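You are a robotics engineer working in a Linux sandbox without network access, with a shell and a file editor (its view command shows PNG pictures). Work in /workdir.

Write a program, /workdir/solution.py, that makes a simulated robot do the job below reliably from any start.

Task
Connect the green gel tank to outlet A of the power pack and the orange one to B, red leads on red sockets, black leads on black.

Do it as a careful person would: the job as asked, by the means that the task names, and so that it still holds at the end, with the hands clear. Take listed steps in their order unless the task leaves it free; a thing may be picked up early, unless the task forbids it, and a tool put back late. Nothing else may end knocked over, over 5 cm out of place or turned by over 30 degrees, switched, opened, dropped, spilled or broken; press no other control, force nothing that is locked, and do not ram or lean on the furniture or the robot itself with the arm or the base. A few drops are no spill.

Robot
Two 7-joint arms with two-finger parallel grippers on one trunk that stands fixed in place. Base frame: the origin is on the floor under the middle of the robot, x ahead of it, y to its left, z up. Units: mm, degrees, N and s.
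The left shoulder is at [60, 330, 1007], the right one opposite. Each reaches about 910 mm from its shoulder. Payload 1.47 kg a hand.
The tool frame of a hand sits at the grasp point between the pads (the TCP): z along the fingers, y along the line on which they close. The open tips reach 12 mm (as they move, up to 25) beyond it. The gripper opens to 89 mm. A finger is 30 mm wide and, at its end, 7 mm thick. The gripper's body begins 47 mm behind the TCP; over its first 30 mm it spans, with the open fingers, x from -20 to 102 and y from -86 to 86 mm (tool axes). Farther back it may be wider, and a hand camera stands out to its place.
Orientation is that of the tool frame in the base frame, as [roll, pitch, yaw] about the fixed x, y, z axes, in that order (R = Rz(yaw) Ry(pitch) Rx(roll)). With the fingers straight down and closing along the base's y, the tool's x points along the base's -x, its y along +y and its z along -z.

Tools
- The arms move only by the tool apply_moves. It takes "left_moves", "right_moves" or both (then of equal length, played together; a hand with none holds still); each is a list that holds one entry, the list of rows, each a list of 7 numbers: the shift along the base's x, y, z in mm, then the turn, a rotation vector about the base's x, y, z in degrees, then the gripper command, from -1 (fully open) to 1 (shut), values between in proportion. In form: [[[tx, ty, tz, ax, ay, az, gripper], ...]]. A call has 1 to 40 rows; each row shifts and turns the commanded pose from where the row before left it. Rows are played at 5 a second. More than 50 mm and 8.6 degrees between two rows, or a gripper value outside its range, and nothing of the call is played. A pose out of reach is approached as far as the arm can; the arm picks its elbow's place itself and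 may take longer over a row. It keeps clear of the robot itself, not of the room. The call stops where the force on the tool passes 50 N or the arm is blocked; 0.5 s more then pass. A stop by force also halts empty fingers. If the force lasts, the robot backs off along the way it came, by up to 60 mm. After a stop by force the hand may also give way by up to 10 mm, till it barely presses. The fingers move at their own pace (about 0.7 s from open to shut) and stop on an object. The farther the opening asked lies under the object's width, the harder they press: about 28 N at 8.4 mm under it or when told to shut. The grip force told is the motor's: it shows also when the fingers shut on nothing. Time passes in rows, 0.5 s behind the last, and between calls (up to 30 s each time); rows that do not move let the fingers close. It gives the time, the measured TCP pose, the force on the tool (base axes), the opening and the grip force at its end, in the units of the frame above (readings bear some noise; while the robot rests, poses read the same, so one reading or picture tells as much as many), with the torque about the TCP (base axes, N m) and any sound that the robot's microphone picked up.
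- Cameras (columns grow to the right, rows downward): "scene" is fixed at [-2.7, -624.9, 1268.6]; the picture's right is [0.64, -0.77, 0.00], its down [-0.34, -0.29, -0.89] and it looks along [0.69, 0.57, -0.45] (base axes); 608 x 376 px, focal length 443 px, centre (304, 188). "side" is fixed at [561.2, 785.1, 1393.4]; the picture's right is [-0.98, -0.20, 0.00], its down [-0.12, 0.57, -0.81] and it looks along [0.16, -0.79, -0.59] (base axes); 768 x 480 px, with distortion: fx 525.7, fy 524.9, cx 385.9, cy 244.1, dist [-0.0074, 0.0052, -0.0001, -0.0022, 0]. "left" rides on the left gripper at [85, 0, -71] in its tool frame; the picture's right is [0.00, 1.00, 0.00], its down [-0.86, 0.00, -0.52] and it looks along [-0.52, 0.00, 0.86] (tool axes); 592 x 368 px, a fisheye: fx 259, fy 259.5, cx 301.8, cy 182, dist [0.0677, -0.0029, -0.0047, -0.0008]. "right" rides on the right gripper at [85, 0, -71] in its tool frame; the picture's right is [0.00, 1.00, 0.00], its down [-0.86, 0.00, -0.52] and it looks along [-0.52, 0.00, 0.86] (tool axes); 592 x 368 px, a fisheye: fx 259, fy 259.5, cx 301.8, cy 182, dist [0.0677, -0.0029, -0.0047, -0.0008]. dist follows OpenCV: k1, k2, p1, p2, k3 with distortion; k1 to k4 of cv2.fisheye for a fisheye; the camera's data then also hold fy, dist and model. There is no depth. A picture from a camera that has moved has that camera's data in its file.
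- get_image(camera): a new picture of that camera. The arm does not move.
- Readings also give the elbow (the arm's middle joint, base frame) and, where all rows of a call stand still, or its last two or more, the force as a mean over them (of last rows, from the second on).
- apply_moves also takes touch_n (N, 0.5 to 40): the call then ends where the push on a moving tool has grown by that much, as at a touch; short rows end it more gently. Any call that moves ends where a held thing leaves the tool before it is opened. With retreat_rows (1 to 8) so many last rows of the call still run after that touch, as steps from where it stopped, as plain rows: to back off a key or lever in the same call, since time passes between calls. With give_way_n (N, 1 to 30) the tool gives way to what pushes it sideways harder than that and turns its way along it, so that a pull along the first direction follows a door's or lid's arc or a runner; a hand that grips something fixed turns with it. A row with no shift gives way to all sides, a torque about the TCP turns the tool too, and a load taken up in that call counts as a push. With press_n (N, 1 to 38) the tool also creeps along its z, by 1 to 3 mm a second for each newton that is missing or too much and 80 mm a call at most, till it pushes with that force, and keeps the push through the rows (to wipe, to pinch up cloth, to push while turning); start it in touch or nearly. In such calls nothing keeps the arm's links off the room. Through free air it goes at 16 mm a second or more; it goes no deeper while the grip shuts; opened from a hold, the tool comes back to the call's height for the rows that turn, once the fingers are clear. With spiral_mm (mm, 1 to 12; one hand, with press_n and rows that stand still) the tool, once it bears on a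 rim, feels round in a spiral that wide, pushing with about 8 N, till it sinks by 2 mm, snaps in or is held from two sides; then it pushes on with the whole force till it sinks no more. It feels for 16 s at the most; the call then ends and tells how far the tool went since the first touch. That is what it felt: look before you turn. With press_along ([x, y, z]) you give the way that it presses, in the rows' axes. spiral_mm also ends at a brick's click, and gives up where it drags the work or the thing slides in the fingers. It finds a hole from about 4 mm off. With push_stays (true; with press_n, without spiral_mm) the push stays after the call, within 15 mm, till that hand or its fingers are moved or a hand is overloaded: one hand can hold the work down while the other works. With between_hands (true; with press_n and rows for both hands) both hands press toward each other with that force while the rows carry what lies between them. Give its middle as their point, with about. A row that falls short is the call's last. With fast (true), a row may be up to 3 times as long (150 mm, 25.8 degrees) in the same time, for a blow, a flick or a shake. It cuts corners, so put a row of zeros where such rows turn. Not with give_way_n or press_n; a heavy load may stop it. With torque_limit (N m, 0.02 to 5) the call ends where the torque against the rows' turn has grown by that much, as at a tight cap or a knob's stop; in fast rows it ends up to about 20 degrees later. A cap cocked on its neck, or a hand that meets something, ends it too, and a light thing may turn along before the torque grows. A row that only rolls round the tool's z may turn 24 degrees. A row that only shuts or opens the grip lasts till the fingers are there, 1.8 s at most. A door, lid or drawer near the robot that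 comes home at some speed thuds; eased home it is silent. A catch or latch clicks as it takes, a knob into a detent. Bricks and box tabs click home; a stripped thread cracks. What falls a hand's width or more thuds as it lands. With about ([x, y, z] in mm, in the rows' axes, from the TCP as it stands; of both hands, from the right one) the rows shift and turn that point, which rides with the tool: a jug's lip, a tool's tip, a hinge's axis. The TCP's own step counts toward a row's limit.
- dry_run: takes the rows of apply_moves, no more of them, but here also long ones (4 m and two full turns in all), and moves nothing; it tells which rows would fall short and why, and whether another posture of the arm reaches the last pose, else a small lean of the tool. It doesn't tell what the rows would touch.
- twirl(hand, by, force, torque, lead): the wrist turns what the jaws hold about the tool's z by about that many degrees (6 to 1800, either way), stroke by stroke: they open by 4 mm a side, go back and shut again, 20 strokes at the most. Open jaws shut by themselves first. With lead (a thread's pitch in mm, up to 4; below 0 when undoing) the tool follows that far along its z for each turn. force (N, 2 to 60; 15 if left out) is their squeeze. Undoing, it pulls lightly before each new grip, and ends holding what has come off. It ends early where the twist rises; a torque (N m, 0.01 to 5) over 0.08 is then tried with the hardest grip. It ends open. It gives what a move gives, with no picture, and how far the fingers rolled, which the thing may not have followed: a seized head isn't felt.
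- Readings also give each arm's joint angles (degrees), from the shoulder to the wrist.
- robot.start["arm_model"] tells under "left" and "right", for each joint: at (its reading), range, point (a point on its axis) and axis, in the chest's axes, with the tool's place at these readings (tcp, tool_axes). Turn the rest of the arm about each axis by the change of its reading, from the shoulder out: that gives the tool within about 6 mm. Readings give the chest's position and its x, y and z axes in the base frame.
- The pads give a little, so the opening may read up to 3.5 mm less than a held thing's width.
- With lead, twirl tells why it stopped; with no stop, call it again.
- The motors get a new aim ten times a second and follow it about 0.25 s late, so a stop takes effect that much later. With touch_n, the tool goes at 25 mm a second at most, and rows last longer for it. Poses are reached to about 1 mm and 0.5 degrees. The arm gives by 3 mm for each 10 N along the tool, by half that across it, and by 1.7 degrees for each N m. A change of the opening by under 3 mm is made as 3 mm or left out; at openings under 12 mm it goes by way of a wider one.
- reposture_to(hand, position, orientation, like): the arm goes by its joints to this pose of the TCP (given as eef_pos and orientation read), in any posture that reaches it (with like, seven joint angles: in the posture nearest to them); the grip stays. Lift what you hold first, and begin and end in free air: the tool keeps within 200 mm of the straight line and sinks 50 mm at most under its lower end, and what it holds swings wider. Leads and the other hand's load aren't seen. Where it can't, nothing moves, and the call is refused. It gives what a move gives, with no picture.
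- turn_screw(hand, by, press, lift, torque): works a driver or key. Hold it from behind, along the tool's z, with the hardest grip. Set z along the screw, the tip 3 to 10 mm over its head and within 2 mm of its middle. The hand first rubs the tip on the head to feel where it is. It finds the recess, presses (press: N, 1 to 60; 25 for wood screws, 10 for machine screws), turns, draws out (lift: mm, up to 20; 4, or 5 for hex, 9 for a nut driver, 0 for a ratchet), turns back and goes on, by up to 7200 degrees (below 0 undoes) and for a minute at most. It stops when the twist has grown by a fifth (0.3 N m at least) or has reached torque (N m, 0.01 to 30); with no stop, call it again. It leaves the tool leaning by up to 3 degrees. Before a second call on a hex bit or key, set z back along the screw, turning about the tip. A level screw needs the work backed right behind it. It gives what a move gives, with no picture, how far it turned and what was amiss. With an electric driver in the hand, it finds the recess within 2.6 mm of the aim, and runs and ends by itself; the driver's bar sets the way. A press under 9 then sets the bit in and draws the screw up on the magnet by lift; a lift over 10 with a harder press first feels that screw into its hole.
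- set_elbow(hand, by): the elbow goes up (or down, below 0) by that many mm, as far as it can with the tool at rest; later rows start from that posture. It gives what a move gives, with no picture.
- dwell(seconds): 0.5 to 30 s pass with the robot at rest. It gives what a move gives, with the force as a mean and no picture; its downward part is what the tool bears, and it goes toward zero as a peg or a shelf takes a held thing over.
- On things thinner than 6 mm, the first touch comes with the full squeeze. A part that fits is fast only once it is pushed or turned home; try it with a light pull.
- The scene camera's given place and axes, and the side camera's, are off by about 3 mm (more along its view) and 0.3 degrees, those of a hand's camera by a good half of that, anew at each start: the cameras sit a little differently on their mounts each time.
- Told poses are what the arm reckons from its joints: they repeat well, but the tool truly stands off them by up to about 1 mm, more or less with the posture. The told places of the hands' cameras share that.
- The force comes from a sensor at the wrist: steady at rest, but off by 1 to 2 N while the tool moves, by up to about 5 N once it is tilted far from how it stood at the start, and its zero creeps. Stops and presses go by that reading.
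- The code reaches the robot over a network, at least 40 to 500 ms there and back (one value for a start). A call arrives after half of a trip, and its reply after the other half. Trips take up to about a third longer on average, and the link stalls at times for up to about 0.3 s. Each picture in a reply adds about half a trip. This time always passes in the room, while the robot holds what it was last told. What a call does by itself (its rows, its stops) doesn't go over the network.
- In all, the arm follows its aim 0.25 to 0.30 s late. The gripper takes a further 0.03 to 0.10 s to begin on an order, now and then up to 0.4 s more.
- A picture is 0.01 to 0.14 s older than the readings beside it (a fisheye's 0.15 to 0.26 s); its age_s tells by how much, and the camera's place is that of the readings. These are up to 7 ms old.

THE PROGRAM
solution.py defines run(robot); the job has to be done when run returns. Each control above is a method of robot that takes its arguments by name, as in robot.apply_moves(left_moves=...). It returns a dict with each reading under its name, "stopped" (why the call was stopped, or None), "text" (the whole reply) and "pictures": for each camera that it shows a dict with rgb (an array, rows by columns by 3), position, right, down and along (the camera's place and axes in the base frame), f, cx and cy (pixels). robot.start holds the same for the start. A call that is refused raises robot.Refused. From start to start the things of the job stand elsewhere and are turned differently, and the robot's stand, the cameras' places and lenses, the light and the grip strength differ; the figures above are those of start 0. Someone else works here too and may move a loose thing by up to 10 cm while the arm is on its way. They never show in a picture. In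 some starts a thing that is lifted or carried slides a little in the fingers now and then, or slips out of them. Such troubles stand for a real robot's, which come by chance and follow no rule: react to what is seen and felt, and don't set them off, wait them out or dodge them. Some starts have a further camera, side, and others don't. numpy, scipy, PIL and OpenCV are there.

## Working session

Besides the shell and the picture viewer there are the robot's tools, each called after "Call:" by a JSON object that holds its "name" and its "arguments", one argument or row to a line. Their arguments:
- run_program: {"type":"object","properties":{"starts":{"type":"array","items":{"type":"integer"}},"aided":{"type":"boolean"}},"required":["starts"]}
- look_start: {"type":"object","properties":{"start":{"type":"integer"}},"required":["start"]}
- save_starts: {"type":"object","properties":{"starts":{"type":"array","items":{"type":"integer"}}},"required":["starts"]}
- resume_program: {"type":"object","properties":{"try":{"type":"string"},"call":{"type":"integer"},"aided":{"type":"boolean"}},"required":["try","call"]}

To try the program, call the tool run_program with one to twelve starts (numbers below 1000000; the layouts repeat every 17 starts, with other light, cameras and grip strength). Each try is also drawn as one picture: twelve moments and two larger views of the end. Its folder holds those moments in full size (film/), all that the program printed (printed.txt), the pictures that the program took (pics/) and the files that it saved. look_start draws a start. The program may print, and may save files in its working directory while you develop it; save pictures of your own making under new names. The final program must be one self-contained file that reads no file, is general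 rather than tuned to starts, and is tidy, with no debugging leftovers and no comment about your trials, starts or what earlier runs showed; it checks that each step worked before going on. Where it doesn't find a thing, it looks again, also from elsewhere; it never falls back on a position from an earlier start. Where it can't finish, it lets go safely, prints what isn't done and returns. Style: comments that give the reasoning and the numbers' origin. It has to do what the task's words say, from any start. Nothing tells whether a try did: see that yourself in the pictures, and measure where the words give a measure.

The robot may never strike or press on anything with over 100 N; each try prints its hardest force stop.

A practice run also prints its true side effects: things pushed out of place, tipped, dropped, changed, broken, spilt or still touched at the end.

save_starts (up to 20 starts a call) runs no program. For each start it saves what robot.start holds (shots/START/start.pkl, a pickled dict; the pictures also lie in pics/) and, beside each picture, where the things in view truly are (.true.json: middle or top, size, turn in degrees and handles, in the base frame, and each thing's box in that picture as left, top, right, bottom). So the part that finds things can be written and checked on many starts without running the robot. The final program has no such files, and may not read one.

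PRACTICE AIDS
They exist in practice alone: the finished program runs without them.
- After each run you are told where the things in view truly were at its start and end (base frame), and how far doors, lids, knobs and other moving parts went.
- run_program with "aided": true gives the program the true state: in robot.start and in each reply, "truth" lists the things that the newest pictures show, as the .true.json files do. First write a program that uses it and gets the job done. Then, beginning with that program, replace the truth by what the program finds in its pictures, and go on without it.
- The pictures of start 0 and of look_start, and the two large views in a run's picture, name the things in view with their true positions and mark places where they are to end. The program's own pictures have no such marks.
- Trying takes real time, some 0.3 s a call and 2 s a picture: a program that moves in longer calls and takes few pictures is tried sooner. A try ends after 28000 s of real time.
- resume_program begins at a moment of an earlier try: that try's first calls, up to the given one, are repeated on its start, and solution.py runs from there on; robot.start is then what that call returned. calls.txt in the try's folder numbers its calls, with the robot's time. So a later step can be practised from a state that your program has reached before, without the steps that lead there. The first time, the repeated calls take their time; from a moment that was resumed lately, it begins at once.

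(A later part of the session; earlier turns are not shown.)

```bash
cd /workdir && cat src/10_head.py && cat src/30_hand.py
```

```text
"""Wire two gel tanks to a power pack with four banana leads.

Each hand works the tank on its own side of the pack.  It takes a plug from the table across the
barrel, with its camera on the cable's side, so that pin and socket show between the fingers in one
picture and the camera's errors cancel.  A lead goes to the tank first and then to the pack, which
the other hand holds down.  Units: mm, degrees, N; base frame unless said otherwise.
"""
from collections import namedtuple
from contextlib import contextmanager, suppress

import cv2
import numpy as np
from scipy.ndimage import grey_closing, map_coordinates
from scipy.optimize import minimize
from scipy.spatial.transform import Rotation

X, Y, UP = np.eye(3)

# The equipment's sizes, measured in the hand cameras' pictures.  Heights count from the table.
TANK_HALF = (108, 55)
FEET_ASIDE = 43                                 # from the tank's middle line
LID_TOP = 62
POST_TOP = 81
POST_ALONG = {'red': 76, 'black': -76}          # from the lid's middle, toward its red end
PACK_HALF = (75, 95)
PACK_TOP = 94
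SOCKET_HEIGHT = 42
# Sockets to the left of the middle of the pack's face: outlet A (green tank), outlet B (orange).
SOCKET_LEFT = {('green', 'black'): 68, ('green', 'red'): 26,
               ('orange', 'black'): -26, ('orange', 'red'): -68}
PIN = 16                # a plug is a 16 mm pin, a 32 mm barrel and a 10 mm sleeve
PLUG_RADIUS = 6
TIP_TO_MIDDLE = 29

# The gripper.  With the jaws nearly shut the fingertips stand 25 mm beyond the TCP.
FINGERTIP = 25
JAWS = 22               # 5 mm of play on each side of a barrel, and narrow enough between leads
SNUG = 15               # the narrowest opening that does not yet touch a barrel
GRIP_BACK = 6.5         # this far behind a plug's middle the 30 mm pads end 4.5 mm short of the pin
# Outline of one finger and its links: (tool z, reach in y beyond the pad, half width in x).
FINGER = ((25, 7, 15), (8, 12, 15), (-22, 19, 15), (-37, 37, 15), (-50, 46, 31), (-77, 46, 31))

Pose = namedtuple('Pose', 'at heading')
# A plug's heading runs from pin to cable, and its tilt raises the cable's end.
Plug = namedtuple('Plug', 'at heading colour score crowd tilt', defaults=[0])


class Trouble(Exception):
    """A step did not work out; the caller looks again and tries anew."""


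def toward(heading):
    return np.array([np.cos(np.radians(heading)), np.sin(np.radians(heading)), 0.0])


def heading_of(vector):
    return float(np.degrees(np.arctan2(vector[1], vector[0])))


def wrap(angle, near=0):
    """The angle, give or take whole turns, that lies within half a turn of `near`."""
    return (angle - near + 180) % 360 - 180 + near


def norm(vector):
    return float(np.linalg.norm(vector))


def unit(vector):
    return vector / norm(vector)



# ---------------------------------------------------------------------------------------- moving

def tool_axes(angles):
    """The tool's axes for (heading, pitch, roll).

    At zero the fingers point down and tool x, the camera's side, lies along the heading.  Pitch
    raises tool x; roll turns about it and swings the fingers to the left."""
    heading, pitch, roll = angles
    return Rotation.from_euler('ZYX', [heading, -pitch, roll], degrees=True).as_matrix() * [1, -1, -1]


def turn_between(a, b):
    return Rotation.from_matrix(b @ a.T).as_rotvec(degrees=True)


class Link:
    """The robot and its latest reply, which holds the readings of both arms."""

    def __init__(self, robot):
        self.robot, self.reply = robot, robot.start

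    def call(self, tool, **arguments):
        try:
            self.reply = getattr(self.robot, tool)(**arguments)
        except self.robot.Refused as refusal:
            raise Trouble(f'{tool} was refused ({refusal})') from None
        return self.reply


class Hand:
    """One arm.  Its heading counts whole turns, as the wrist cannot go round and round."""

    # N m per radian, fitted to how the tool gives under known loads.
    JOINT_STIFFNESS = np.array([1400, 1200, 750, 750, 1000, 550, 1e9])

    def __init__(self, link, name):
        self.link, self.name, self.side = link, name, 1 if name == 'left' else -1
        self.model = link.reply['arm_model'][name]
        self.chest = np.array(link.reply['chest position'], float)
        self.shoulder = self.chest + self.model['point'][0]
        picture = link.reply['pictures'][name]
        self.mount = (self.axes.T @ (picture['position'] - self.tcp),
                      self.axes.T @ np.column_stack([picture[k] for k in ('right', 'down', 'along')]))
        self.camera_shift = np.zeros(3)
        self.opening = JAWS
        wound = self.bearing(self.tcp) + self.side * self.read('joint angles')[6]
        self.angles = np.array([wrap(heading_of(self.axes[:, 0]), wound), 0, 0])
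        self.tip = None                 # of the held plug's pin, in the tool frame
        self.lean = 0                   # about tool y, while a pin that sits askew is pushed in
        self.snapped = False

    def read(self, what):
        return np.array(self.link.reply[f'{self.name}_{what}'], float)

    @property
    def tcp(self):
        return self.read('eef_pos')

    @property
    def axes(self):
        return Rotation.from_euler('xyz', self.read('orientation'), degrees=True).as_matrix()

    @property
    def wrench(self):
        return np.r_[self.read('wrist_force'), self.read('torque')]

    def bearing(self, point):
        """Heading from the shoulder to a point; the last joint turns 175 deg either way of it."""
        return heading_of(point - self.shoulder)

    def reaches(self, at, angles):
        """By the arm's model the wrist is 247 mm behind the TCP and 76 aside; it gets 649 far."""
        fingers = tool_axes(angles)[:, 2]
        offset = at - 247 * fingers - self.shoulder
        return np.hypot(offset @ fingers, norm(np.cross(offset, fingers)) - 76) < 638

    def within_reach(self, at, angles):
        """The place, drawn in toward the shoulder at its height as far as the arm needs."""
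        at = np.array(at, float)
        while not self.reaches(at, angles) and norm((at - self.shoulder)[:2]) > 400:
            at -= 5 * toward(self.bearing(at))
        return at

    def reaching(self, at):
        """The pose at a place, or as near as it gets, pitched no more than it takes to reach it.

        Pitch adds up to 140 mm of reach; nearer in it would lay the tool on the forearm's line."""
        pitch = next((pitch for pitch in range(0, 45, 5) if self.reaches(at, (0, pitch, 0))), 45)
        return self.within_reach(at, (0, pitch, 0)), (0, pitch, 0)

    def look(self):
        picture = self.link.robot.get_image(camera=self.name)['pictures'][self.name]
        return View(picture, self.mount, self.camera_shift, float(self.read('gripper_width')))

    def play(self, steps, **options):
        """Plays (shift, turn) steps and tells whether something stopped them."""
        rows = [[*map(float, step), 1 - 2 * self.opening / 89] for step in steps]
        for first in range(0, len(rows), 40):
            reply = self.link.call('apply_moves', **{f'{self.name}_moves': [rows[first:first + 40]]},
                                   **options)
            self.snapped |= 'snap' in str(reply.get('heard'))
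            if reply['stopped']:
                return True
        return False

    def grip(self, opening):
        self.opening = opening
        self.play([np.zeros(6)])

    def steady_force(self):
        """The force as a mean over a second at rest; a single reading is 0.4 N off."""
        self.play([np.zeros(6)] * 5)
        return self.read('mean force')

    def press(self, push, **options):
        """Stands for two seconds, in which the robot builds up this push."""
        self.play([np.zeros(6)] * 10, press_n=norm(push), press_along=list(push / norm(push)),
                  **options)

    def travel(self, way, step, **options):
        """Follows (position, angles) waypoints, None for unchanged; tells whether it was stopped."""
        poses = [(self.tcp, self.angles)]
        for goal, goal_angles in way:
            at, angles = poses[-1]
            goal = at if goal is None else np.array(goal, float)
            goal_angles = angles if goal_angles is None else np.array(goal_angles, float)
            count = int(max(norm(goal - at) / step, np.abs(goal_angles - angles).sum() / 8)) + 1
            for pose in zip(np.linspace(at, goal, count + 1)[1:-1],
                            np.linspace(angles, goal_angles, count + 1)[1:-1]):
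                # A turn on the way may carry the wrist out of reach.
                poses.append((self.within_reach(*pose) if norm(goal_angles - angles) else pose[0], pose[1]))
            poses.append((goal, goal_angles))
        steps, at, axes = [], self.tcp, self.axes
        for goal, angles in poses[1:]:
            change = np.r_[goal - at, turn_between(axes, tool_axes(angles))]
            parts = int(max(norm(change[:3]) / 49, norm(change[3:]) / 8.5)) + 1
            steps += [change / parts] * parts
            at, axes = goal, tool_axes(angles)
        # A row at rest lets the arm catch up, since a picture is older than its reply.
        stopped = self.play(steps + [np.zeros(6)] * (not options), **options)
        astray = norm(turn_between(self.axes, axes)) > 6 or norm(self.tcp - at) > 15
        self.angles = angles if not stopped and not astray else \
            min(poses, key=lambda pose: norm(turn_between(self.axes, tool_axes(pose[1]))))[1]
        if astray and not stopped:
            raise Trouble('a pose is out of reach')
        return stopped

    def go(self, *way, step=40):
        """A move through free air."""
        if self.travel(way, step):
            raise Trouble(f'the {self.name} arm was stopped: {self.link.reply["stopped"]}')

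    def haul(self, *way):
        """A move on which a lead may catch; tells whether it got through.

        3.5 N at a corner would swing a tank round, and the reading drifts by half of that.  So a
        real pull is told by its easing when the hand gives way."""
        holding = self.holds_plug()
        for goal in way:
            for _ in range(8):
                before = self.wrench[:3]
                if not self.travel([goal], 10, touch_n=2):
                    break
                if holding and not self.holds_plug():
                    raise Trouble('the plug has slipped out')
                pull = self.steady_force()
                self.go((self.tcp + 12 * unit(pull - before), None))
                if norm(self.steady_force() - pull) > 0.8:
                    return False
            else:
                return False
        return True

    def feel(self, at, newtons=3, step=5):
        """A slow move that ends at a touch; tells whether there was one."""
        return self.travel([(at, None)], step, touch_n=newtons)

    def raise_elbow(self):
        """Tipping the tool up swings the elbow out and down, toward what stands beside the table."""
        if self.read('elbow')[2] < self.shoulder[2] + 180 and abs(self.read('joint angles')[2]) > 15:
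            with suppress(Trouble):
                self.link.call('set_elbow', hand=self.name, by=150.0)

    def reposture(self, at, angles):
        """Goes by the joints toward the plain posture: elbow on top and forearm not rolled."""
        bearing = self.bearing(at)
        like = [-self.side * bearing, 5, 0, 110, 0, 70 - angles[1], self.side * (angles[0] - bearing)]
        orientation = Rotation.from_matrix(tool_axes(angles)).as_euler('xyz', degrees=True)
        self.link.call('reposture_to', hand=self.name, position=[*map(float, at)],
                       orientation=[*map(float, orientation)], like=[*map(float, like)])
        if norm(turn_between(self.axes, tool_axes(angles))) > 6:
            raise Trouble('the arm did not get back into its plain posture')
        self.angles = np.array(angles, float)

    def unwind(self, at, angles):
        """Gets to a pose in the plain posture: left to itself, the elbow drifts.

        A wrist that has folded the wrong way can only be turned back with the tool on the
        forearm's line, which is at a pitch of about 60 deg."""
        try:
            self.reposture(at, angles)
        except Trouble:
            with suppress(Trouble):
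                self.go((at, (0, 60, 0)))
            self.reposture(at, (0, 60, 0))
            self.go((at, angles))
            self.reposture(at, angles)

    def compliance(self):
        """How far the tool gives (mm, deg) under a wrench (N, N m) in the present posture."""
        turn, shift, points, directions = np.eye(3), self.chest, [], []
        for point, axis, zero, angle in zip(*(np.array(self.model[k]) for k in ('point', 'axis', 'at')),
                                            self.read('joint angles')):
            points.append(turn @ point + shift)
            directions.append(turn @ axis)
            joint = Rotation.from_rotvec(axis * (angle - zero), degrees=True).as_matrix()
            turn, shift = turn @ joint, shift + turn @ (point - joint @ point)
        jacobian = np.hstack([np.cross(directions, self.tcp - points) / 1000, directions]).T
        give = jacobian / self.JOINT_STIFFNESS @ jacobian.T * np.repeat([1000, 57.3], 3)[:, None]
        # The tool's own give: 0.29 mm/N along the fingers, 0.19 across, 1.66 deg per N m.
        give[:3, :3] += 0.19 * np.eye(3) + 0.10 * np.outer(self.axes[:, 2], self.axes[:, 2])
        give[3:, 3:] += 1.66 * np.eye(3)
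        return give

    def bear(self, push, point, rest, advance=np.zeros(3)):
        """Makes a point of the tool push with just this force, square and with no side load.

        The arm gives about 1 mm/N, and not along the load: a plain push would bind a pin in its
        socket.  So the command leads by the give to come.  `rest` is the wrench in free air."""
        lever = self.axes @ point
        square = tool_axes(self.angles) @ Rotation.from_rotvec(self.lean * Y, degrees=True).as_matrix()
        wanted = -np.r_[push, np.cross(lever / 1000, push)]
        step = self.compliance() @ (self.wrench - rest - wanted)
        step += np.r_[advance + lever - square @ point, turn_between(self.axes, square)]
        count = max(3, int(norm(step[:3]) / 4))
        return self.play([step / count] * count)

    def unload(self, point, rest):
        for _ in range(2):
            self.bear(np.zeros(3), point, rest)

    def holds_plug(self):
        # The barrel is 12 mm thick; the pads give up to 3.5, and a cable beside it adds up to 3.
        return self.opening == 0 and 8.5 < self.read('gripper_width') < 15.5
```

```bash
cd /workdir && sed -n 1,330p src/50_worker.py
```

```text
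# --------------------------------------------------------------------------------------- the job

class Worker:
    """A hand and its share of the job: the tank and the two leads on its side of the pack."""

    TANK_ROLL = 55      # the fingers point this far inward at a post, clear of the arm's line
    WATCHING = (0, 20, 0)       # pitched like this, the camera looks nearly straight down
    HOVER = 25          # from nearer than this the pin hides the socket's ring
    HEEL = np.array([-14, 0, FINGERTIP])        # the fingertips' lower edge when they lean

    def __init__(self, hand, bench):
        self.hand, self.bench = hand, bench
        self.outward = hand.side * Y
        self.tank_name = None
        self.helper = None
        self.failed_spots = []
        self.edge = None        # how far outward the bare table goes
        self.rest = None        # the wrench in free air, while this hand holds the pack
        self.idle = None        # the force reading of the empty hand at home

    @property
    def tank(self):
        return self.bench.tanks[self.tank_name]

    @property
    def lengthwise(self):
        """The heading of the tank's far end."""
        return wrap(2 * self.tank.heading) / 2

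    def beside(self, ahead, aside, height):
        """A place counted from the tank's middle: along it, outward from it, up from the table."""
        return self.bench.level(self.tank.at + ahead * toward(self.lengthwise)
                                + aside * toward(self.lengthwise + 90 * self.hand.side), height)

    def lifted(self, height):
        """The place over the hand's present one that is at least this high."""
        hand = self.hand
        return hand.within_reach([*hand.tcp[:2], max(hand.tcp[2], self.bench.table + height)], hand.angles)

    # --------------------------------------------------------------------------------- looking

    def home_pose(self):
        """Beside the pack and over the leads: from there the camera sees all of its side."""
        if self.bench.pack is None:
            return self.hand.chest + [540, 0, 30] + 320 * self.outward, self.WATCHING
        return self.bench.level(self.bench.pack.at - 175 * X + 320 * self.outward, 290), self.WATCHING

    def go_home(self):
        hand, (at, angles) = self.hand, self.home_pose()
        if norm(hand.tcp - at) > 5 or norm(hand.angles - angles) > 1:
            above = hand.within_reach([*hand.tcp[:2], max(hand.tcp[2], at[2] - 50)], hand.angles)
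            # Pitching down before rolling back keeps the tool off the forearm's line, where the
            # wrist would flip.
            lowered = (hand.angles[0], min(hand.angles[1], 40), hand.angles[2])
            try:
                hand.go((above, None), ((2 * above + at) / 3, lowered), (at, angles))
            except Trouble:
                hand.unwind(at, angles)
        joints = hand.read('joint angles')
        if max(abs(joints[2]), abs(joints[4])) > 30 or abs(joints[6]) > 60:
            hand.unwind(at, angles)

    def check_camera(self):
        """Pitched by 36 deg the camera sees the fingertips against the light table under them."""
        hand = self.hand
        for ahead in (115, 175):
            hand.go((self.home_pose()[0] + ahead * X, (0, 36, 0)))
            score, shift = find_camera_shift(hand.look(), float(hand.read('gripper_width')))
            if score > 0.4 and norm(shift) < 7:
                hand.camera_shift = shift
                break
        self.go_home()

    def feel_height(self):
        """Takes the table's height from a touch on the pack's top, which is sure to be bare."""
        hand, bench = self.hand, self.bench
        self.watch_pack()
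        at = bench.level(bench.pack.at - 40 * X + 55 * self.outward, PACK_TOP + FINGERTIP)
        hand.go((at + 90 * UP, (0, 0, 0)), (at + 25 * UP, None))
        if hand.feel(at - 12 * UP, step=2):
            bench.table += hand.tcp[2] - at[2]
        self.go_home()

    def watch_pack(self):
        self.go_home()
        at, angles = self.home_pose()
        for nearer in (0, 70, 130):
            if nearer:
                self.hand.go((at + nearer * (X / 2 - self.outward), angles))
            if self.bench.track_pack(self.hand.look()):
                break

    def overviews(self):
        """Yields views of this side: from home, then from other places."""
        self.go_home()
        self.idle = self.hand.wrench[:3]
        home, angles = self.home_pose()
        for ahead, aside in ((0, 0), (140, 40), (-30, 100), (10, -170)):
            if ahead:
                self.hand.go((home + ahead * X + aside * self.outward, angles))
            view = self.hand.look()
            self.bench.track_tank(view, self.tank_name)
            self.bench.track_pack(view)
            yield view

    def plugs_in(self, view, height):
        """The free plugs on this side that lie on the table (height 0), a lid or the pack.

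        Plugs score about 1; things beyond the table's edge that look like one reach 0.75."""
        bench = self.bench
        middle = bench.level(view.tcp + 120 * X, height + PLUG_RADIUS)
        return [plug for plug in bench.free_plugs(view, middle, (260, 330))
                if (plug.at - bench.pack.at) @ self.outward > -PACK_HALF[1]
                and (plug.at @ self.outward < self.edge + 15 or plug.score > 0.9)
                and (not height or bench.clearance(plug.at[None] - 8 * UP) < 0)]

    def size_up(self):
        """Notes where the table ends, and gives the leads' colours in the order to take them.

        The lead next to the tank goes first, so that the other is not drawn across it."""
        view = next(self.overviews())
        start = self.beside(0, 100, 0)
        self.edge = start @ self.outward + find_edge(view, start, self.outward)
        plugs = [plug for plug in self.plugs_in(view, 0) if plug.score > 0.6]
        inner = min(plugs, key=lambda plug: plug.at @ self.outward, default=None)
        return ('black', 'red') if inner and inner.colour == 'black' else ('red', 'black')

    def bare_spot(self, view, colour):
        """A place beside the tank that is clear of all plugs and of the other colour's lead."""
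        chart = Chart(view, self.beside(0, 190, 3), (130, 110), 1)
        red = cv2.dilate(np.uint8(excess(chart.red, chart.green) > 0.15), np.ones((5, 5))) > 0
        other = (chart.darkness(35) > 0.35) & (red != (colour == 'red'))
        clutter = cv2.GaussianBlur(np.float32(other), (0, 0), 10)
        plugs = self.plugs_in(view, 0)

        def cost(spot):
            return (chart.read(clutter, patch((-35, 45), (-15, 15), 1, 3), Pose(spot, 0))
                    + sum(np.all(np.abs(plug.at - spot)[:2] < (70, 35)) for plug in plugs)
                    + 5 * (spot @ self.outward > self.edge - 50)
                    + norm(spot - self.beside(-50, 165, 3)) / 3000)

        # From 125 mm on, the open fingers clear the tank whichever way the plug comes to lie.
        return min((self.beside(ahead, aside, 3) for ahead in (-50, -10) for aside in range(125, 251, 5)),
                   key=cost)

    # ---------------------------------------------------------------------------- taking a plug

    def grasp_pose(self, plug):
        """TCP and angles for a plug, and the room that they leave.

        Beside a tank the hand leans away about the plug's axis; past 20 deg the lower finger
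        would stand on the table with the plug out of the jaws."""
        heading = wrap(plug.heading, self.hand.bearing(plug.at))
        corners = [(GRIP_BACK + x, y * (SNUG / 2 + 7), FINGERTIP) for x in (-15, 15) for y in (-1, 1)]
        options = []
        for pitch in (plug.tilt, 0):
            for roll in sorted(range(-20, 21, 2), key=abs):
                angles = (heading, pitch, roll)
                axes = tool_axes(angles)
                depth = (lying_height(plug.tilt) + np.min(corners @ axes[2])) / axes[2, 2]
                at = plug.at - axes @ [-GRIP_BACK, 0, depth]
                room = self.bench.room(at, angles) if self.hand.reaches(at, angles) else -9
                options.append((at, angles, min(room, 4)))
        return max(options, key=lambda option: option[2])

    def failures_at(self, point):
        return sum(norm((point - spot)[:2]) < 15 for spot in self.failed_spots)

    def spot_plug(self, colour):
        """The handiest free plug of this colour.

        The lead's other plug gets dragged a little, so the one that is left should be the one with
        more room: farther from the tank, and from the table's edge beyond."""
        def cost(plug):
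            _, (_, _, roll), room = self.grasp_pose(plug)
            return (-min(abs((plug.at - self.tank.at) @ self.outward - 190), 120) + 500 * plug.crowd
                    + 30 * (4 - room) + 10 * max(abs(roll) - 14, 0)
                    + 1000 * max(0.9 - plug.score, 0) + 120 * self.failures_at(plug.at))

        found = []
        for view in self.overviews():
            for height in (0, LID_TOP, PACK_TOP):
                found += [plug for plug in self.plugs_in(view, height) if plug.colour == colour]
                if any(plug.score > 0.7 and not self.failures_at(plug.at) for plug in found):
                    return min(found, key=cost)
        self.go_home()
        if not found:
            raise Trouble(f'no free {colour} plug was found')
        return min(found, key=cost)

    def view_plug(self, plug, aside, above):
        """A view from `aside` mm to the left of a plug's line."""
        hand = self.hand
        angles = (wrap(plug.heading, hand.bearing(plug.at)), 0, 0)
        at = plug.at + tool_axes(angles) @ [-25, -aside, -above]
        while self.bench.room(at, angles) < 20:
            at[2] += 10
        hand.go((hand.within_reach(at, angles), angles))
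        return hand.look()

    def close_look(self, plug):
        """The plug as seen from above and from 40 deg aside, which tells its height and tilt.

        A plug lies tilted when its cable rises right behind it."""
        bench = self.bench
        for _ in range(2):
            top = self.view_plug(plug, 0, 115)
            seen = [other for other in bench.free_plugs(top, plug.at, (130, 130))
                    if other.colour == plug.colour]
            if not seen:
                raise Trouble('the plug is not where it was seen')
            guess, plug = plug, same_plug(seen, plug.at)
            if norm(plug.at - guess.at) < 25:
                break
        # The side away from the tank and toward the robot is tried first.
        left = toward(plug.heading + 90)
        for aside in np.array([130, 95, -130, -95]) * (1 if left @ (self.outward - X) > 0 else -1):
            # Other furniture may stand beyond the table's edge.
            if (plug.at + aside * left) @ self.outward > max(self.edge + 40, plug.at @ self.outward):
                continue
            fitted = fit_plug((top, self.view_plug(plug, aside, 95)), plug)
            if fitted and fitted.at[2] > bench.table - 3:
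                # A cable that sinks to the table makes a level plug read up to 5 deg low.
                fitted = fitted._replace(tilt=0) if -9 < fitted.tilt < 3.5 else fitted
                # Lying on the table, it is at a height that is known better than it is seen.
                lying = bench.level(fitted.at, lying_height(fitted.tilt))
                return fitted._replace(at=top.onto(fitted.at, lying, UP)) \
                    if fitted.at[2] < lying[2] + 5 else fitted
        raise Trouble('two views of the plug do not agree')

    def straddle(self, at, angles):
        """Brings the open fingers down on both sides of a plug.

        A fingertip may stand on a cable, which lies 4 mm high.  If it meets another plug, 8 mm or
        more, the fingers come down farther along and push that one away as they slide back."""
        hand, down = self.hand, tool_axes(angles)[:, 2]
        hand.go((at - 75 * down, angles))
        for shift in np.outer((0, 35, -35), toward(angles[0])):
            start = at + shift
            if self.bench.room(start, angles) < 0 or not hand.reaches(start, angles):
                continue
            hand.go((start - 30 * down, None), step=20)
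            if not hand.feel(start - 14 * down):
                hand.feel(start + 6 * down, step=2)
            if (start - hand.tcp) @ down < 5.5:
                if shift.any():
                    hand.go((hand.tcp - 2 * down, None))
                    hand.feel(hand.tcp - shift, newtons=5, step=3)
                    hand.feel(at + 6 * down, step=2)
                return
            hand.go((start - 30 * down, None), step=20)
        raise Trouble('the fingers did not come down beside the plug')

    def grasp(self, plug):
        """Takes the plug and lifts it; tells whether it sits deep and square enough."""
        hand = self.hand
        at, angles, room = self.grasp_pose(plug)
        if room < 0:
            raise Trouble('there is no room for the fingers at the plug')
        along, _, down = tool_axes(angles).T
        self.straddle(at, angles)
        # With the jaws nearly shut, a finger that leans or stood on a cable may get lower.
        if (plug.at - hand.tcp) @ down > 21:
            hand.go((hand.tcp - 1.5 * down, None))
            hand.grip(SNUG)
            hand.feel(at + 6 * down, step=2)
        depth = (plug.at - hand.tcp) @ down + 0.5
        if depth > FINGERTIP + 1:
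            raise Trouble('the fingertips stand too high for the plug')
        hand.grip(0)
        if not hand.holds_plug():
            raise Trouble('the fingers shut on no plug')
        hand.tip = np.array([-GRIP_BACK - TIP_TO_MIDDLE, 0, min(depth, FINGERTIP)])
        # Giving toward the cable keeps a lead that lies taut from pulling on its tank.
        hand.go((hand.tcp - 6 * down, None),
                (hand.within_reach(hand.tcp - 40 * down + 15 * along, angles), None), step=10)
        # Square, a plug shows 9 to 11 mm of its pin; 6 mm at 8 deg askew, which a lean still cures.
        return self.see_tip(hand.look(), 9) > 5.7 and depth < FINGERTIP - 0.5

    def see_tip(self, view, within):
        """Notes where the held pin's tip is; gives the length of pin seen, 0 for none."""
        if not self.hand.holds_plug():
            raise Trouble('the plug has slipped out')
        score, tip, length = find_tip(view, self.hand.tip, within)
        # A pin gives 0.11 to 0.25, anything else under 0.06; against the green lid it is as faint.
        if score < (0.04 if norm(tip - self.hand.tip) < 2 else 0.085):
            return 0
        self.hand.tip = tip
        return length

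    def pick_up(self, plug):
        try:
            plug = self.close_look(plug)
            if not self.grasp(plug):
                raise Trouble('the plug sits badly in the fingers')
        except Trouble:
            self.failed_spots.append(plug.at)
            raise

    def lay_out(self, colour):
        """Brings the held plug to a bare spot, pin first, so that its cable trails flat behind it.

        If the lead catches on the way, the hand stays where it is."""
        hand, level = self.hand, self.bench.level
        home, angles = self.home_pose()
        if hand.holds_plug() and hand.haul(
                (self.lifted(170), None),
                (self.beside(-60, 150, 190), (0, *self.level_out()[1:])),
                (level(home, 210), angles)):
            spot = self.bare_spot(hand.look(), colour)
            start = hand.within_reach(level(spot + 130 * X, 50), (0, 0, 0))
            if hand.haul((start + 50 * UP, (0, 0, 0))):
                hand.feel(start, step=10)
                hand.feel(level(spot, 45), newtons=2.5, step=10)

    def let_go(self):
        """Sets a held plug down on whatever lies under the hand, and backs off with open jaws."""
        hand = self.hand
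        if hand.holds_plug():
            upright = (hand.angles[0], 0, 0)
            with suppress(Trouble):
                hand.go((hand.within_reach(hand.tcp, upright), upright))
                hand.feel(self.bench.level(hand.tcp, FINGERTIP - 5), newtons=6)
        if hand.opening == 0:
            hand.grip(max(JAWS, hand.read('gripper_width') + 10))
        hand.go((hand.within_reach(hand.tcp - 50 * hand.axes[:, 2], hand.angles), None), step=15)
        hand.opening = JAWS

    # -------------------------------------------------------------------------------- carrying
```

```bash
cd /workdir && sed -n 330,800p src/50_worker.py
```

```text
    # -------------------------------------------------------------------------------- carrying

    def plugging_pose(self, socket, gap):
        """TCP and angles that put the pin's tip `gap` in front of a socket."""
        mouth, inward = self.bench.mouth(socket)
        if socket.on_pack:
            angles = (self.bench.pack.heading - 180 * self.hand.side, 0, 0)
        else:
            angles = (0, 90, -self.TANK_ROLL * self.hand.side)
        return mouth - gap * inward - tool_axes(angles) @ self.hand.tip, angles

    def draw_out(self):
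        """Draws the lead out from under the tank's far corner; tells whether it came free.

        A tank that stands on a cable turns freely about its opposite foot, so the pull goes along
        that diagonal.  Up to 3.5 N free a pinched cable; one that lies round the foot would lift
        the tank at 5 N."""
        hand = self.hand
        way = [hand.within_reach(self.beside(*place), self.WATCHING) for place in
               ((0, 85, 60), (60, 82, 85), (110, 80, 110), (165, 92, 150), (165, 92, 215))]
        hand.haul((way[0], self.WATCHING))
        for goal in way[1:]:
            for point in np.linspace(hand.tcp, goal, int(norm(goal - hand.tcp) / 15) + 2)[1:]:
                hand.go((point, self.WATCHING), step=8)
                if norm(hand.wrench[:3] - self.idle) > 4.3:
                    hand.go((self.beside(60, 85, 70), None), step=12)
                    return False
        return True

    @contextmanager
    def tipping(self, owner):
        """Holds the other worker's tank by its near post, tipped by 10 deg onto its inner feet."""
        hand, angles = self.hand, (owner.lengthwise, 30, 0)     # clear of a plug that is in the post

        def over_post(height):
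            heel = owner.beside(-POST_ALONG['red'] - 10, 0, LID_TOP + height)
            return heel - tool_axes(angles) @ self.HEEL

        hand.opening = 44
        try:
            hand.go((hand.within_reach(over_post(200), angles), angles))
            self.bench.track_tank(hand.look(), owner.tank_name)
            hand.go((over_post(45) - 25 * X, None), (over_post(25), None), step=20)
            hand.feel(over_post(-6), step=2)
            if abs(hand.tcp - over_post(0))[2] > 6:
                raise Trouble('the fingers did not come down beside the post')
            hand.go((hand.tcp + 2 * UP, None))
            hand.grip(0)
            if not 21 < hand.read('gripper_width') < 31:        # a post is 26 mm wide
                raise Trouble('the fingers shut on no post')
            turn = 10 * owner.hand.side * toward(owner.lengthwise)
            lever = hand.tcp - owner.beside(0, -FEET_ASIDE, 0)
            # The arm gives 5 mm under its share of the tank's weight.
            step = np.r_[Rotation.from_rotvec(turn, degrees=True).apply(lever) - lever + 5 * UP, turn] / 8
            hand.play([step] * 8)
            try:
                yield
            finally:
                hand.play([-step] * 8)
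        finally:
            hand.grip(44)
            hand.go((hand.tcp - 70 * hand.axes[:, 2], None), step=15)
            hand.opening = JAWS
            self.go_home()

    def unhook(self):
        """Pulls the lead away, low and aslant, while the other hand holds the tank's foot off it."""
        hand, angles = self.hand, (self.lengthwise - 40 * self.hand.side, 0, 0)
        # Half a lead comes taut 200 mm from the foot; 90 more draw its bend out from under the tank.
        hand.haul((self.beside(-45, 180, 50), angles))
        with self.helper.tipping(self):
            hand.haul((self.beside(-110, 245, 50), None))

    def lift_off(self):
        """Lifts the plug with some give toward its cable, and frees a lead that runs to the tank."""
        hand, bench = self.hand, self.bench
        abreast = (hand.tcp - self.tank.at) @ self.outward > 75
        # A lead of 470 mm lies in a U, so it runs on straight for half of that.
        leg = bench.level(hand.tcp, 0) + np.outer(range(0, 240, 10), toward(hand.angles[0]))
        if not (abreast and abs(hand.angles[0]) < 45 and bench.clearance(leg) < 20):
            # Elsewhere than abreast of the tank it goes high enough to clear the seated plugs.
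            hand.haul((hand.within_reach(self.lifted(110 if abreast else 170) + 30 * X, hand.angles), None))
        elif not self.draw_out():
            self.unhook()
            if not self.draw_out():
                raise Trouble('the lead stays hooked under the tank')

    def hoist(self, ahead, aside, top):
        """Lifts the lead from beyond a corner of the tank; tells whether it came up freely.

        A lead that lies round a corner catches under the lid's rim when pulled any other way."""
        return self.hand.haul(*(self.hand.reaching(self.beside(ahead, aside, height)) for height in (200, top)))

    def level_out(self):
        """Pitches down before any roll is undone, or the wrist would flip on the forearm's line."""
        heading, pitch, roll = self.hand.angles
        return heading, min(pitch, 20), roll

    def come_over(self, socket):
        """Takes a fresh look at the tank from beside it and goes over the post; False if caught."""
        hand, roll = self.hand, -self.TANK_ROLL * self.hand.side

        def near(angles):
            at = self.plugging_pose(socket, 70)[0] + 110 * self.outward
            return hand.within_reach(self.bench.level(at, 180), angles), angles

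        if hand.angles[1] > 50 and not hand.haul(near(hand.angles), near(self.level_out())) \
                or not hand.haul(near(self.WATCHING)):
            return False
        self.bench.track_tank(hand.look(), socket.tank)
        for pose in (*(near((0, pitch, roll)) for pitch in (20, 50, 80)), self.plugging_pose(socket, 70)):
            if not hand.haul(pose):
                return False
            hand.raise_elbow()
        return True

    def carry_to_tank(self, socket):
        for corner in (None, (170, 85), (100, 170)):
            if (not corner or self.hoist(*corner, 260)) and self.come_over(socket):
                return
            self.hand.go((None, self.level_out()))
        raise Trouble('the lead stays caught')

    def carry_to_pack(self, socket):
        """Lifts the lead until it hangs free, from each corner in turn, and brings it across."""
        hand, level = self.hand, self.bench.level
        front = self.beside(-90, 75, 340)
        hand.go(hand.reaching(self.beside(100, 130, 190)), step=25)
        for corner in 2 * ((120, 130), (150, -70), (30, -120), (-150, 130)):
            if self.hoist(*corner, 370) and hand.haul((front, (0, 0, 0))):
                break
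            # Toward the post the cable goes slack.
            hand.go((level((3 * hand.tcp + self.tank.at) / 4, 210), None), step=15)
        else:
            raise Trouble('the lead stays caught')
        at, angles = self.plugging_pose(socket, 55)
        if not hand.haul((front - 20 * UP, (angles[0] * 0.75, 0, 0)),
                         (hand.within_reach(level(at, 190), angles), angles)):
            raise Trouble('the lead caught on the way to the pack')

    def approach(self, socket):
        """Comes to hover before the socket; gives the view from there and the hole in it."""
        hand, bench = self.hand, self.bench
        for attempt in range(3):
            if socket.on_pack:
                self.helper.watch_pack()
            elif attempt and not self.come_over(socket):
                break
            # At the pack the hand comes down farther out, so the slack falls before the face.
            at, angles = self.plugging_pose(socket, self.HOVER + 20 * socket.on_pack)
            hand.go(([*at[:2], hand.tcp[2]], angles), step=20)
            if not hand.feel(at, newtons=4, step=10):
                found = self.aim(socket, bench.mouth(socket)[0])
                if found:
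                    return found
            hand.go((bench.level(hand.tcp, 170), None), step=15)
        raise Trouble('the socket was not found')

    def view_with_pin(self, inward):
        """A view in which the pin's tip is found; backing off changes what lies behind it."""
        hand = self.hand
        for _ in range(3):
            view = hand.look()
            if self.see_tip(view, 8):
                return view
            hand.go((hand.tcp - 6 * inward, None))
        raise Trouble('the pin is not seen between the fingers')

    def aim(self, socket, guess):
        """Hovers before a hole until it is seen straight ahead; gives that view and the hole.

        The gap between the fingers shows only 5 mm to each side, so the hand sweeps sideways."""
        hand, inward = self.hand, self.bench.mouth(socket)[1]
        square = tool_axes(hand.angles)
        for hole in guess + np.outer((0, 7, -7, 14, -14), square[:, 1]):
            for _ in range(3):
                at = hole - self.HOVER * inward - square @ hand.tip
                if norm(at - hand.tcp) > 2:
                    hand.go((at, None), step=6)
                view = self.view_with_pin(inward)
                score, seen, colour = find_hole(view, hole, inward)
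                if score < 0.1 or colour != socket.colour:
                    break
                if norm(seen - hole) < 5:
                    return view, seen
                hole = seen
        return None

    # ------------------------------------------------------------------------------ plugging in

    def hold_pack(self):
        """Presses the pack down and forward: alone it slides at 12 N, less than a plug takes.

        The hand leans back toward its own side, behind the middle, to leave room for the other."""
        hand, bench = self.hand, self.bench
        angles, back = (-55 * hand.side, 40, 0), toward(bench.pack.heading)
        at = bench.level(bench.pack.at + 20 * back, PACK_TOP) - tool_axes(angles) @ self.HEEL
        hand.opening = 0
        self.rest = None
        hand.go((at + 120 * UP, angles), (at + 30 * UP, None))
        self.rest = hand.wrench
        if not hand.feel(at - 10 * UP, step=3):
            raise Trouble('the top of the pack was not felt')
        # An arm that has given by 35 mm counts as blocked, which limits the push far out.
        push = -32 * UP - 12 * back
        push *= min(1, 30 / norm(hand.compliance()[:3, :3] @ push))
        for share in (0.5, 1):
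            hand.bear(share * push, self.HEEL, self.rest)
        hand.press(push, push_stays=True)

    def release_pack(self):
        hand = self.hand
        if self.rest is not None:
            hand.unload(self.HEEL, self.rest)
        hand.opening = JAWS
        self.go_home()

    def depth(self, hole, inward):
        return (self.hand.tcp + self.hand.axes @ self.hand.tip - hole) @ inward

    def enter(self, view, hole, inward):
        """Brings the pin 4 mm into its socket; gives the hole and the wrench in free air."""
        hand = self.hand
        square = tool_axes(hand.angles)

        def before(point, gap):
            return point - gap * inward - square @ hand.tip

        # A touch 6 mm beside the hole tells how far the face is, which one picture cannot.
        beside = hole + 6 * square[:, 1]
        hand.go((before(beside, 10), None), step=8)
        if not hand.feel(before(beside, -12), newtons=2.5, step=1.5):
            raise Trouble('the pin met no face beside the socket')
        hole = view.onto(hole, hand.tcp + hand.axes @ hand.tip, inward)
        # The joints' play shows when they turn back, so the aim is trimmed on the way in.
        hand.go((before(beside, 4), None), (before(hole, 9), None), step=4)
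        for gap in (5.5, 2.5):
            hand.go((before(hole, gap), None))
        rest = hand.wrench
        hand.feel(before(hole, -5), newtons=4, step=1.5)
        for push in (5, 7):
            if self.depth(hole, inward) < 3.5:
                hand.bear(push * inward, hand.tip, rest, inward)
        if self.depth(hole, inward) < 3.5:
            hand.press(8 * inward, spiral_mm=5)
            hand.bear(4 * inward, hand.tip, rest, inward)
        if self.depth(hole, inward) < 3.5:
            hand.unload(hand.tip, rest)
            raise Trouble('the pin missed the socket')
        return hole, rest

    def push_home(self, hole, inward, rest):
        """Pushes no harder than it takes, 4 N more at each stall, till the plug snaps in."""
        hand = self.hand
        hand.snapped = False
        push, advance, depth = 3, 2.5, self.depth(hole, inward)
        leans = [4, -4, -8]     # by more than 4 deg forward the fingers would meet the pack
        while not hand.snapped and push < (42 if depth > 8.8 else 24) and depth < PIN + 3:
            if hand.bear(push * inward, hand.tip, rest, advance * inward):
                break
            before, depth = depth, self.depth(hole, inward)
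            if depth > before + 0.7 and (rest - hand.wrench)[:3] @ inward < push + 2:
                advance = 2.5
            elif depth < 8.8 and push > 10 and leans:
                # The spring only begins at 10 mm; a stall before that means that the pin is askew.
                hand.lean, push, advance = leans.pop(0), 3, 0.5
            else:
                push, advance = push + 4, 0.5
        hand.unload(hand.tip, rest)
        hand.lean = 0
        return hand.snapped

    def plug_in(self, socket):
        hand, inward = self.hand, self.bench.mouth(socket)[1]
        view, hole = self.approach(socket)
        for attempt in range(2):
            try:
                hole, rest = self.enter(view, hole, inward)
                try:
                    if socket.on_pack:
                        self.helper.hold_pack()
                    if self.push_home(hole, inward, rest):
                        self.bench.seated.add(socket)
                        hand.grip(JAWS)
                        return
                finally:
                    if socket.on_pack:
                        self.helper.release_pack()
                raise Trouble('the plug did not snap in')
            except Trouble:
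                if socket in self.bench.seated:
                    raise
                hand.go((hand.tcp - (self.depth(hole, inward) + self.HOVER) * inward, None), step=4)
                found = attempt < 1 and self.aim(socket, hole)
                if not found:
                    raise
                view, hole = found

    def withdraw(self, socket):
        """Draws the open fingers straight back off the plug, then out from under its cable."""
        hand, level = self.hand, self.bench.level
        back = -hand.axes[:, 2]
        hand.go((hand.tcp + 45 * back - 4 * self.bench.mouth(socket)[1], None), step=12)
        clear = level(hand.tcp, 200) if socket.on_pack else level(hand.tcp + 80 * back, 170)
        if not hand.haul((hand.within_reach(clear, hand.angles), None)):
            raise Trouble('a lead hangs on the fingers')
        hand.raise_elbow()
        self.go_home()

    def connect(self, socket):
        """Fills one socket, starting again from the table whenever a step fails."""
        self.failed_spots = []
        for _ in range(5):
            try:
                self.pick_up(self.spot_plug(socket.colour))
                self.lift_off()
                (self.carry_to_pack if socket.on_pack else self.carry_to_tank)(socket)
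                self.plug_in(socket)
                self.withdraw(socket)
            except Trouble as trouble:
                print(f'{describe(socket)}: {trouble}')
                self.recover(socket.colour)
            if socket in self.bench.seated:
                return

    def recover(self, colour):
        """Lays down what the hand holds and clears it; a step that fails holds up no later one."""
        for _ in range(2):
            for step in (lambda: self.lay_out(colour), self.let_go, self.go_home):
                try:
                    step()
                except Trouble as trouble:
                    print(f'While clearing the {self.hand.name} hand: {trouble}')
            if self.hand.opening:
                return

    def wire_tank(self):
        """Goes through both leads twice: a plug that was hemmed in may be free the second time."""
        for colour in 2 * self.size_up():
            post, outlet = (Socket(self.tank_name, colour, on_pack) for on_pack in (False, True))
            if post not in self.bench.seated:
                self.connect(post)
            if post in self.bench.seated and outlet not in self.bench.seated:
                self.connect(outlet)


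def get_ready(workers, bench):
    """Sets the hands beside the work, checks their cameras and finds the bench's things."""
    def survey(shifts):
        for shift in shifts:
            for worker in workers:
                at, angles = worker.home_pose()
                worker.hand.go((at + shift, angles))
            names = bench.survey([worker.hand.look() for worker in workers])
            if names:
                for worker, name in zip(workers, names):
                    worker.tank_name = name
                return True
        return False

    for worker in workers:
        x, _, z = worker.hand.tcp
        worker.hand.go(([x, worker.home_pose()[0][1], z + 20], None))
    if not survey(((0, 0, 0), (60, 0, 40), (-60, 80, 40), (0, -80, 40), (0, 80, 0))):
        raise Trouble('the tanks and the pack were not all found')
    for worker in workers:
        worker.check_camera()
    survey(((0, 0, 0), (-40, 0, 20)))
    min(workers, key=lambda worker: norm(worker.hand.shoulder - bench.pack.at)).feel_height()


def run(robot):
    link, bench = Link(robot), Bench()
    workers = [Worker(Hand(link, name), bench) for name in ('left', 'right')]
    workers[0].helper, workers[1].helper = workers[::-1]
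    try:
        get_ready(workers, bench)
        for worker in sorted(workers, key=lambda worker: worker.tank_name):
            worker.wire_tank()
    except Trouble as trouble:
        print(f'Stopped: {trouble}.')
    missing = [describe(socket) for place in SOCKET_LEFT for on_pack in (False, True)
               if (socket := Socket(*place, on_pack)) not in bench.seated]
    print('Not done: ' + '; '.join(missing) + '.' if missing else 'All eight plugs are in.')
```

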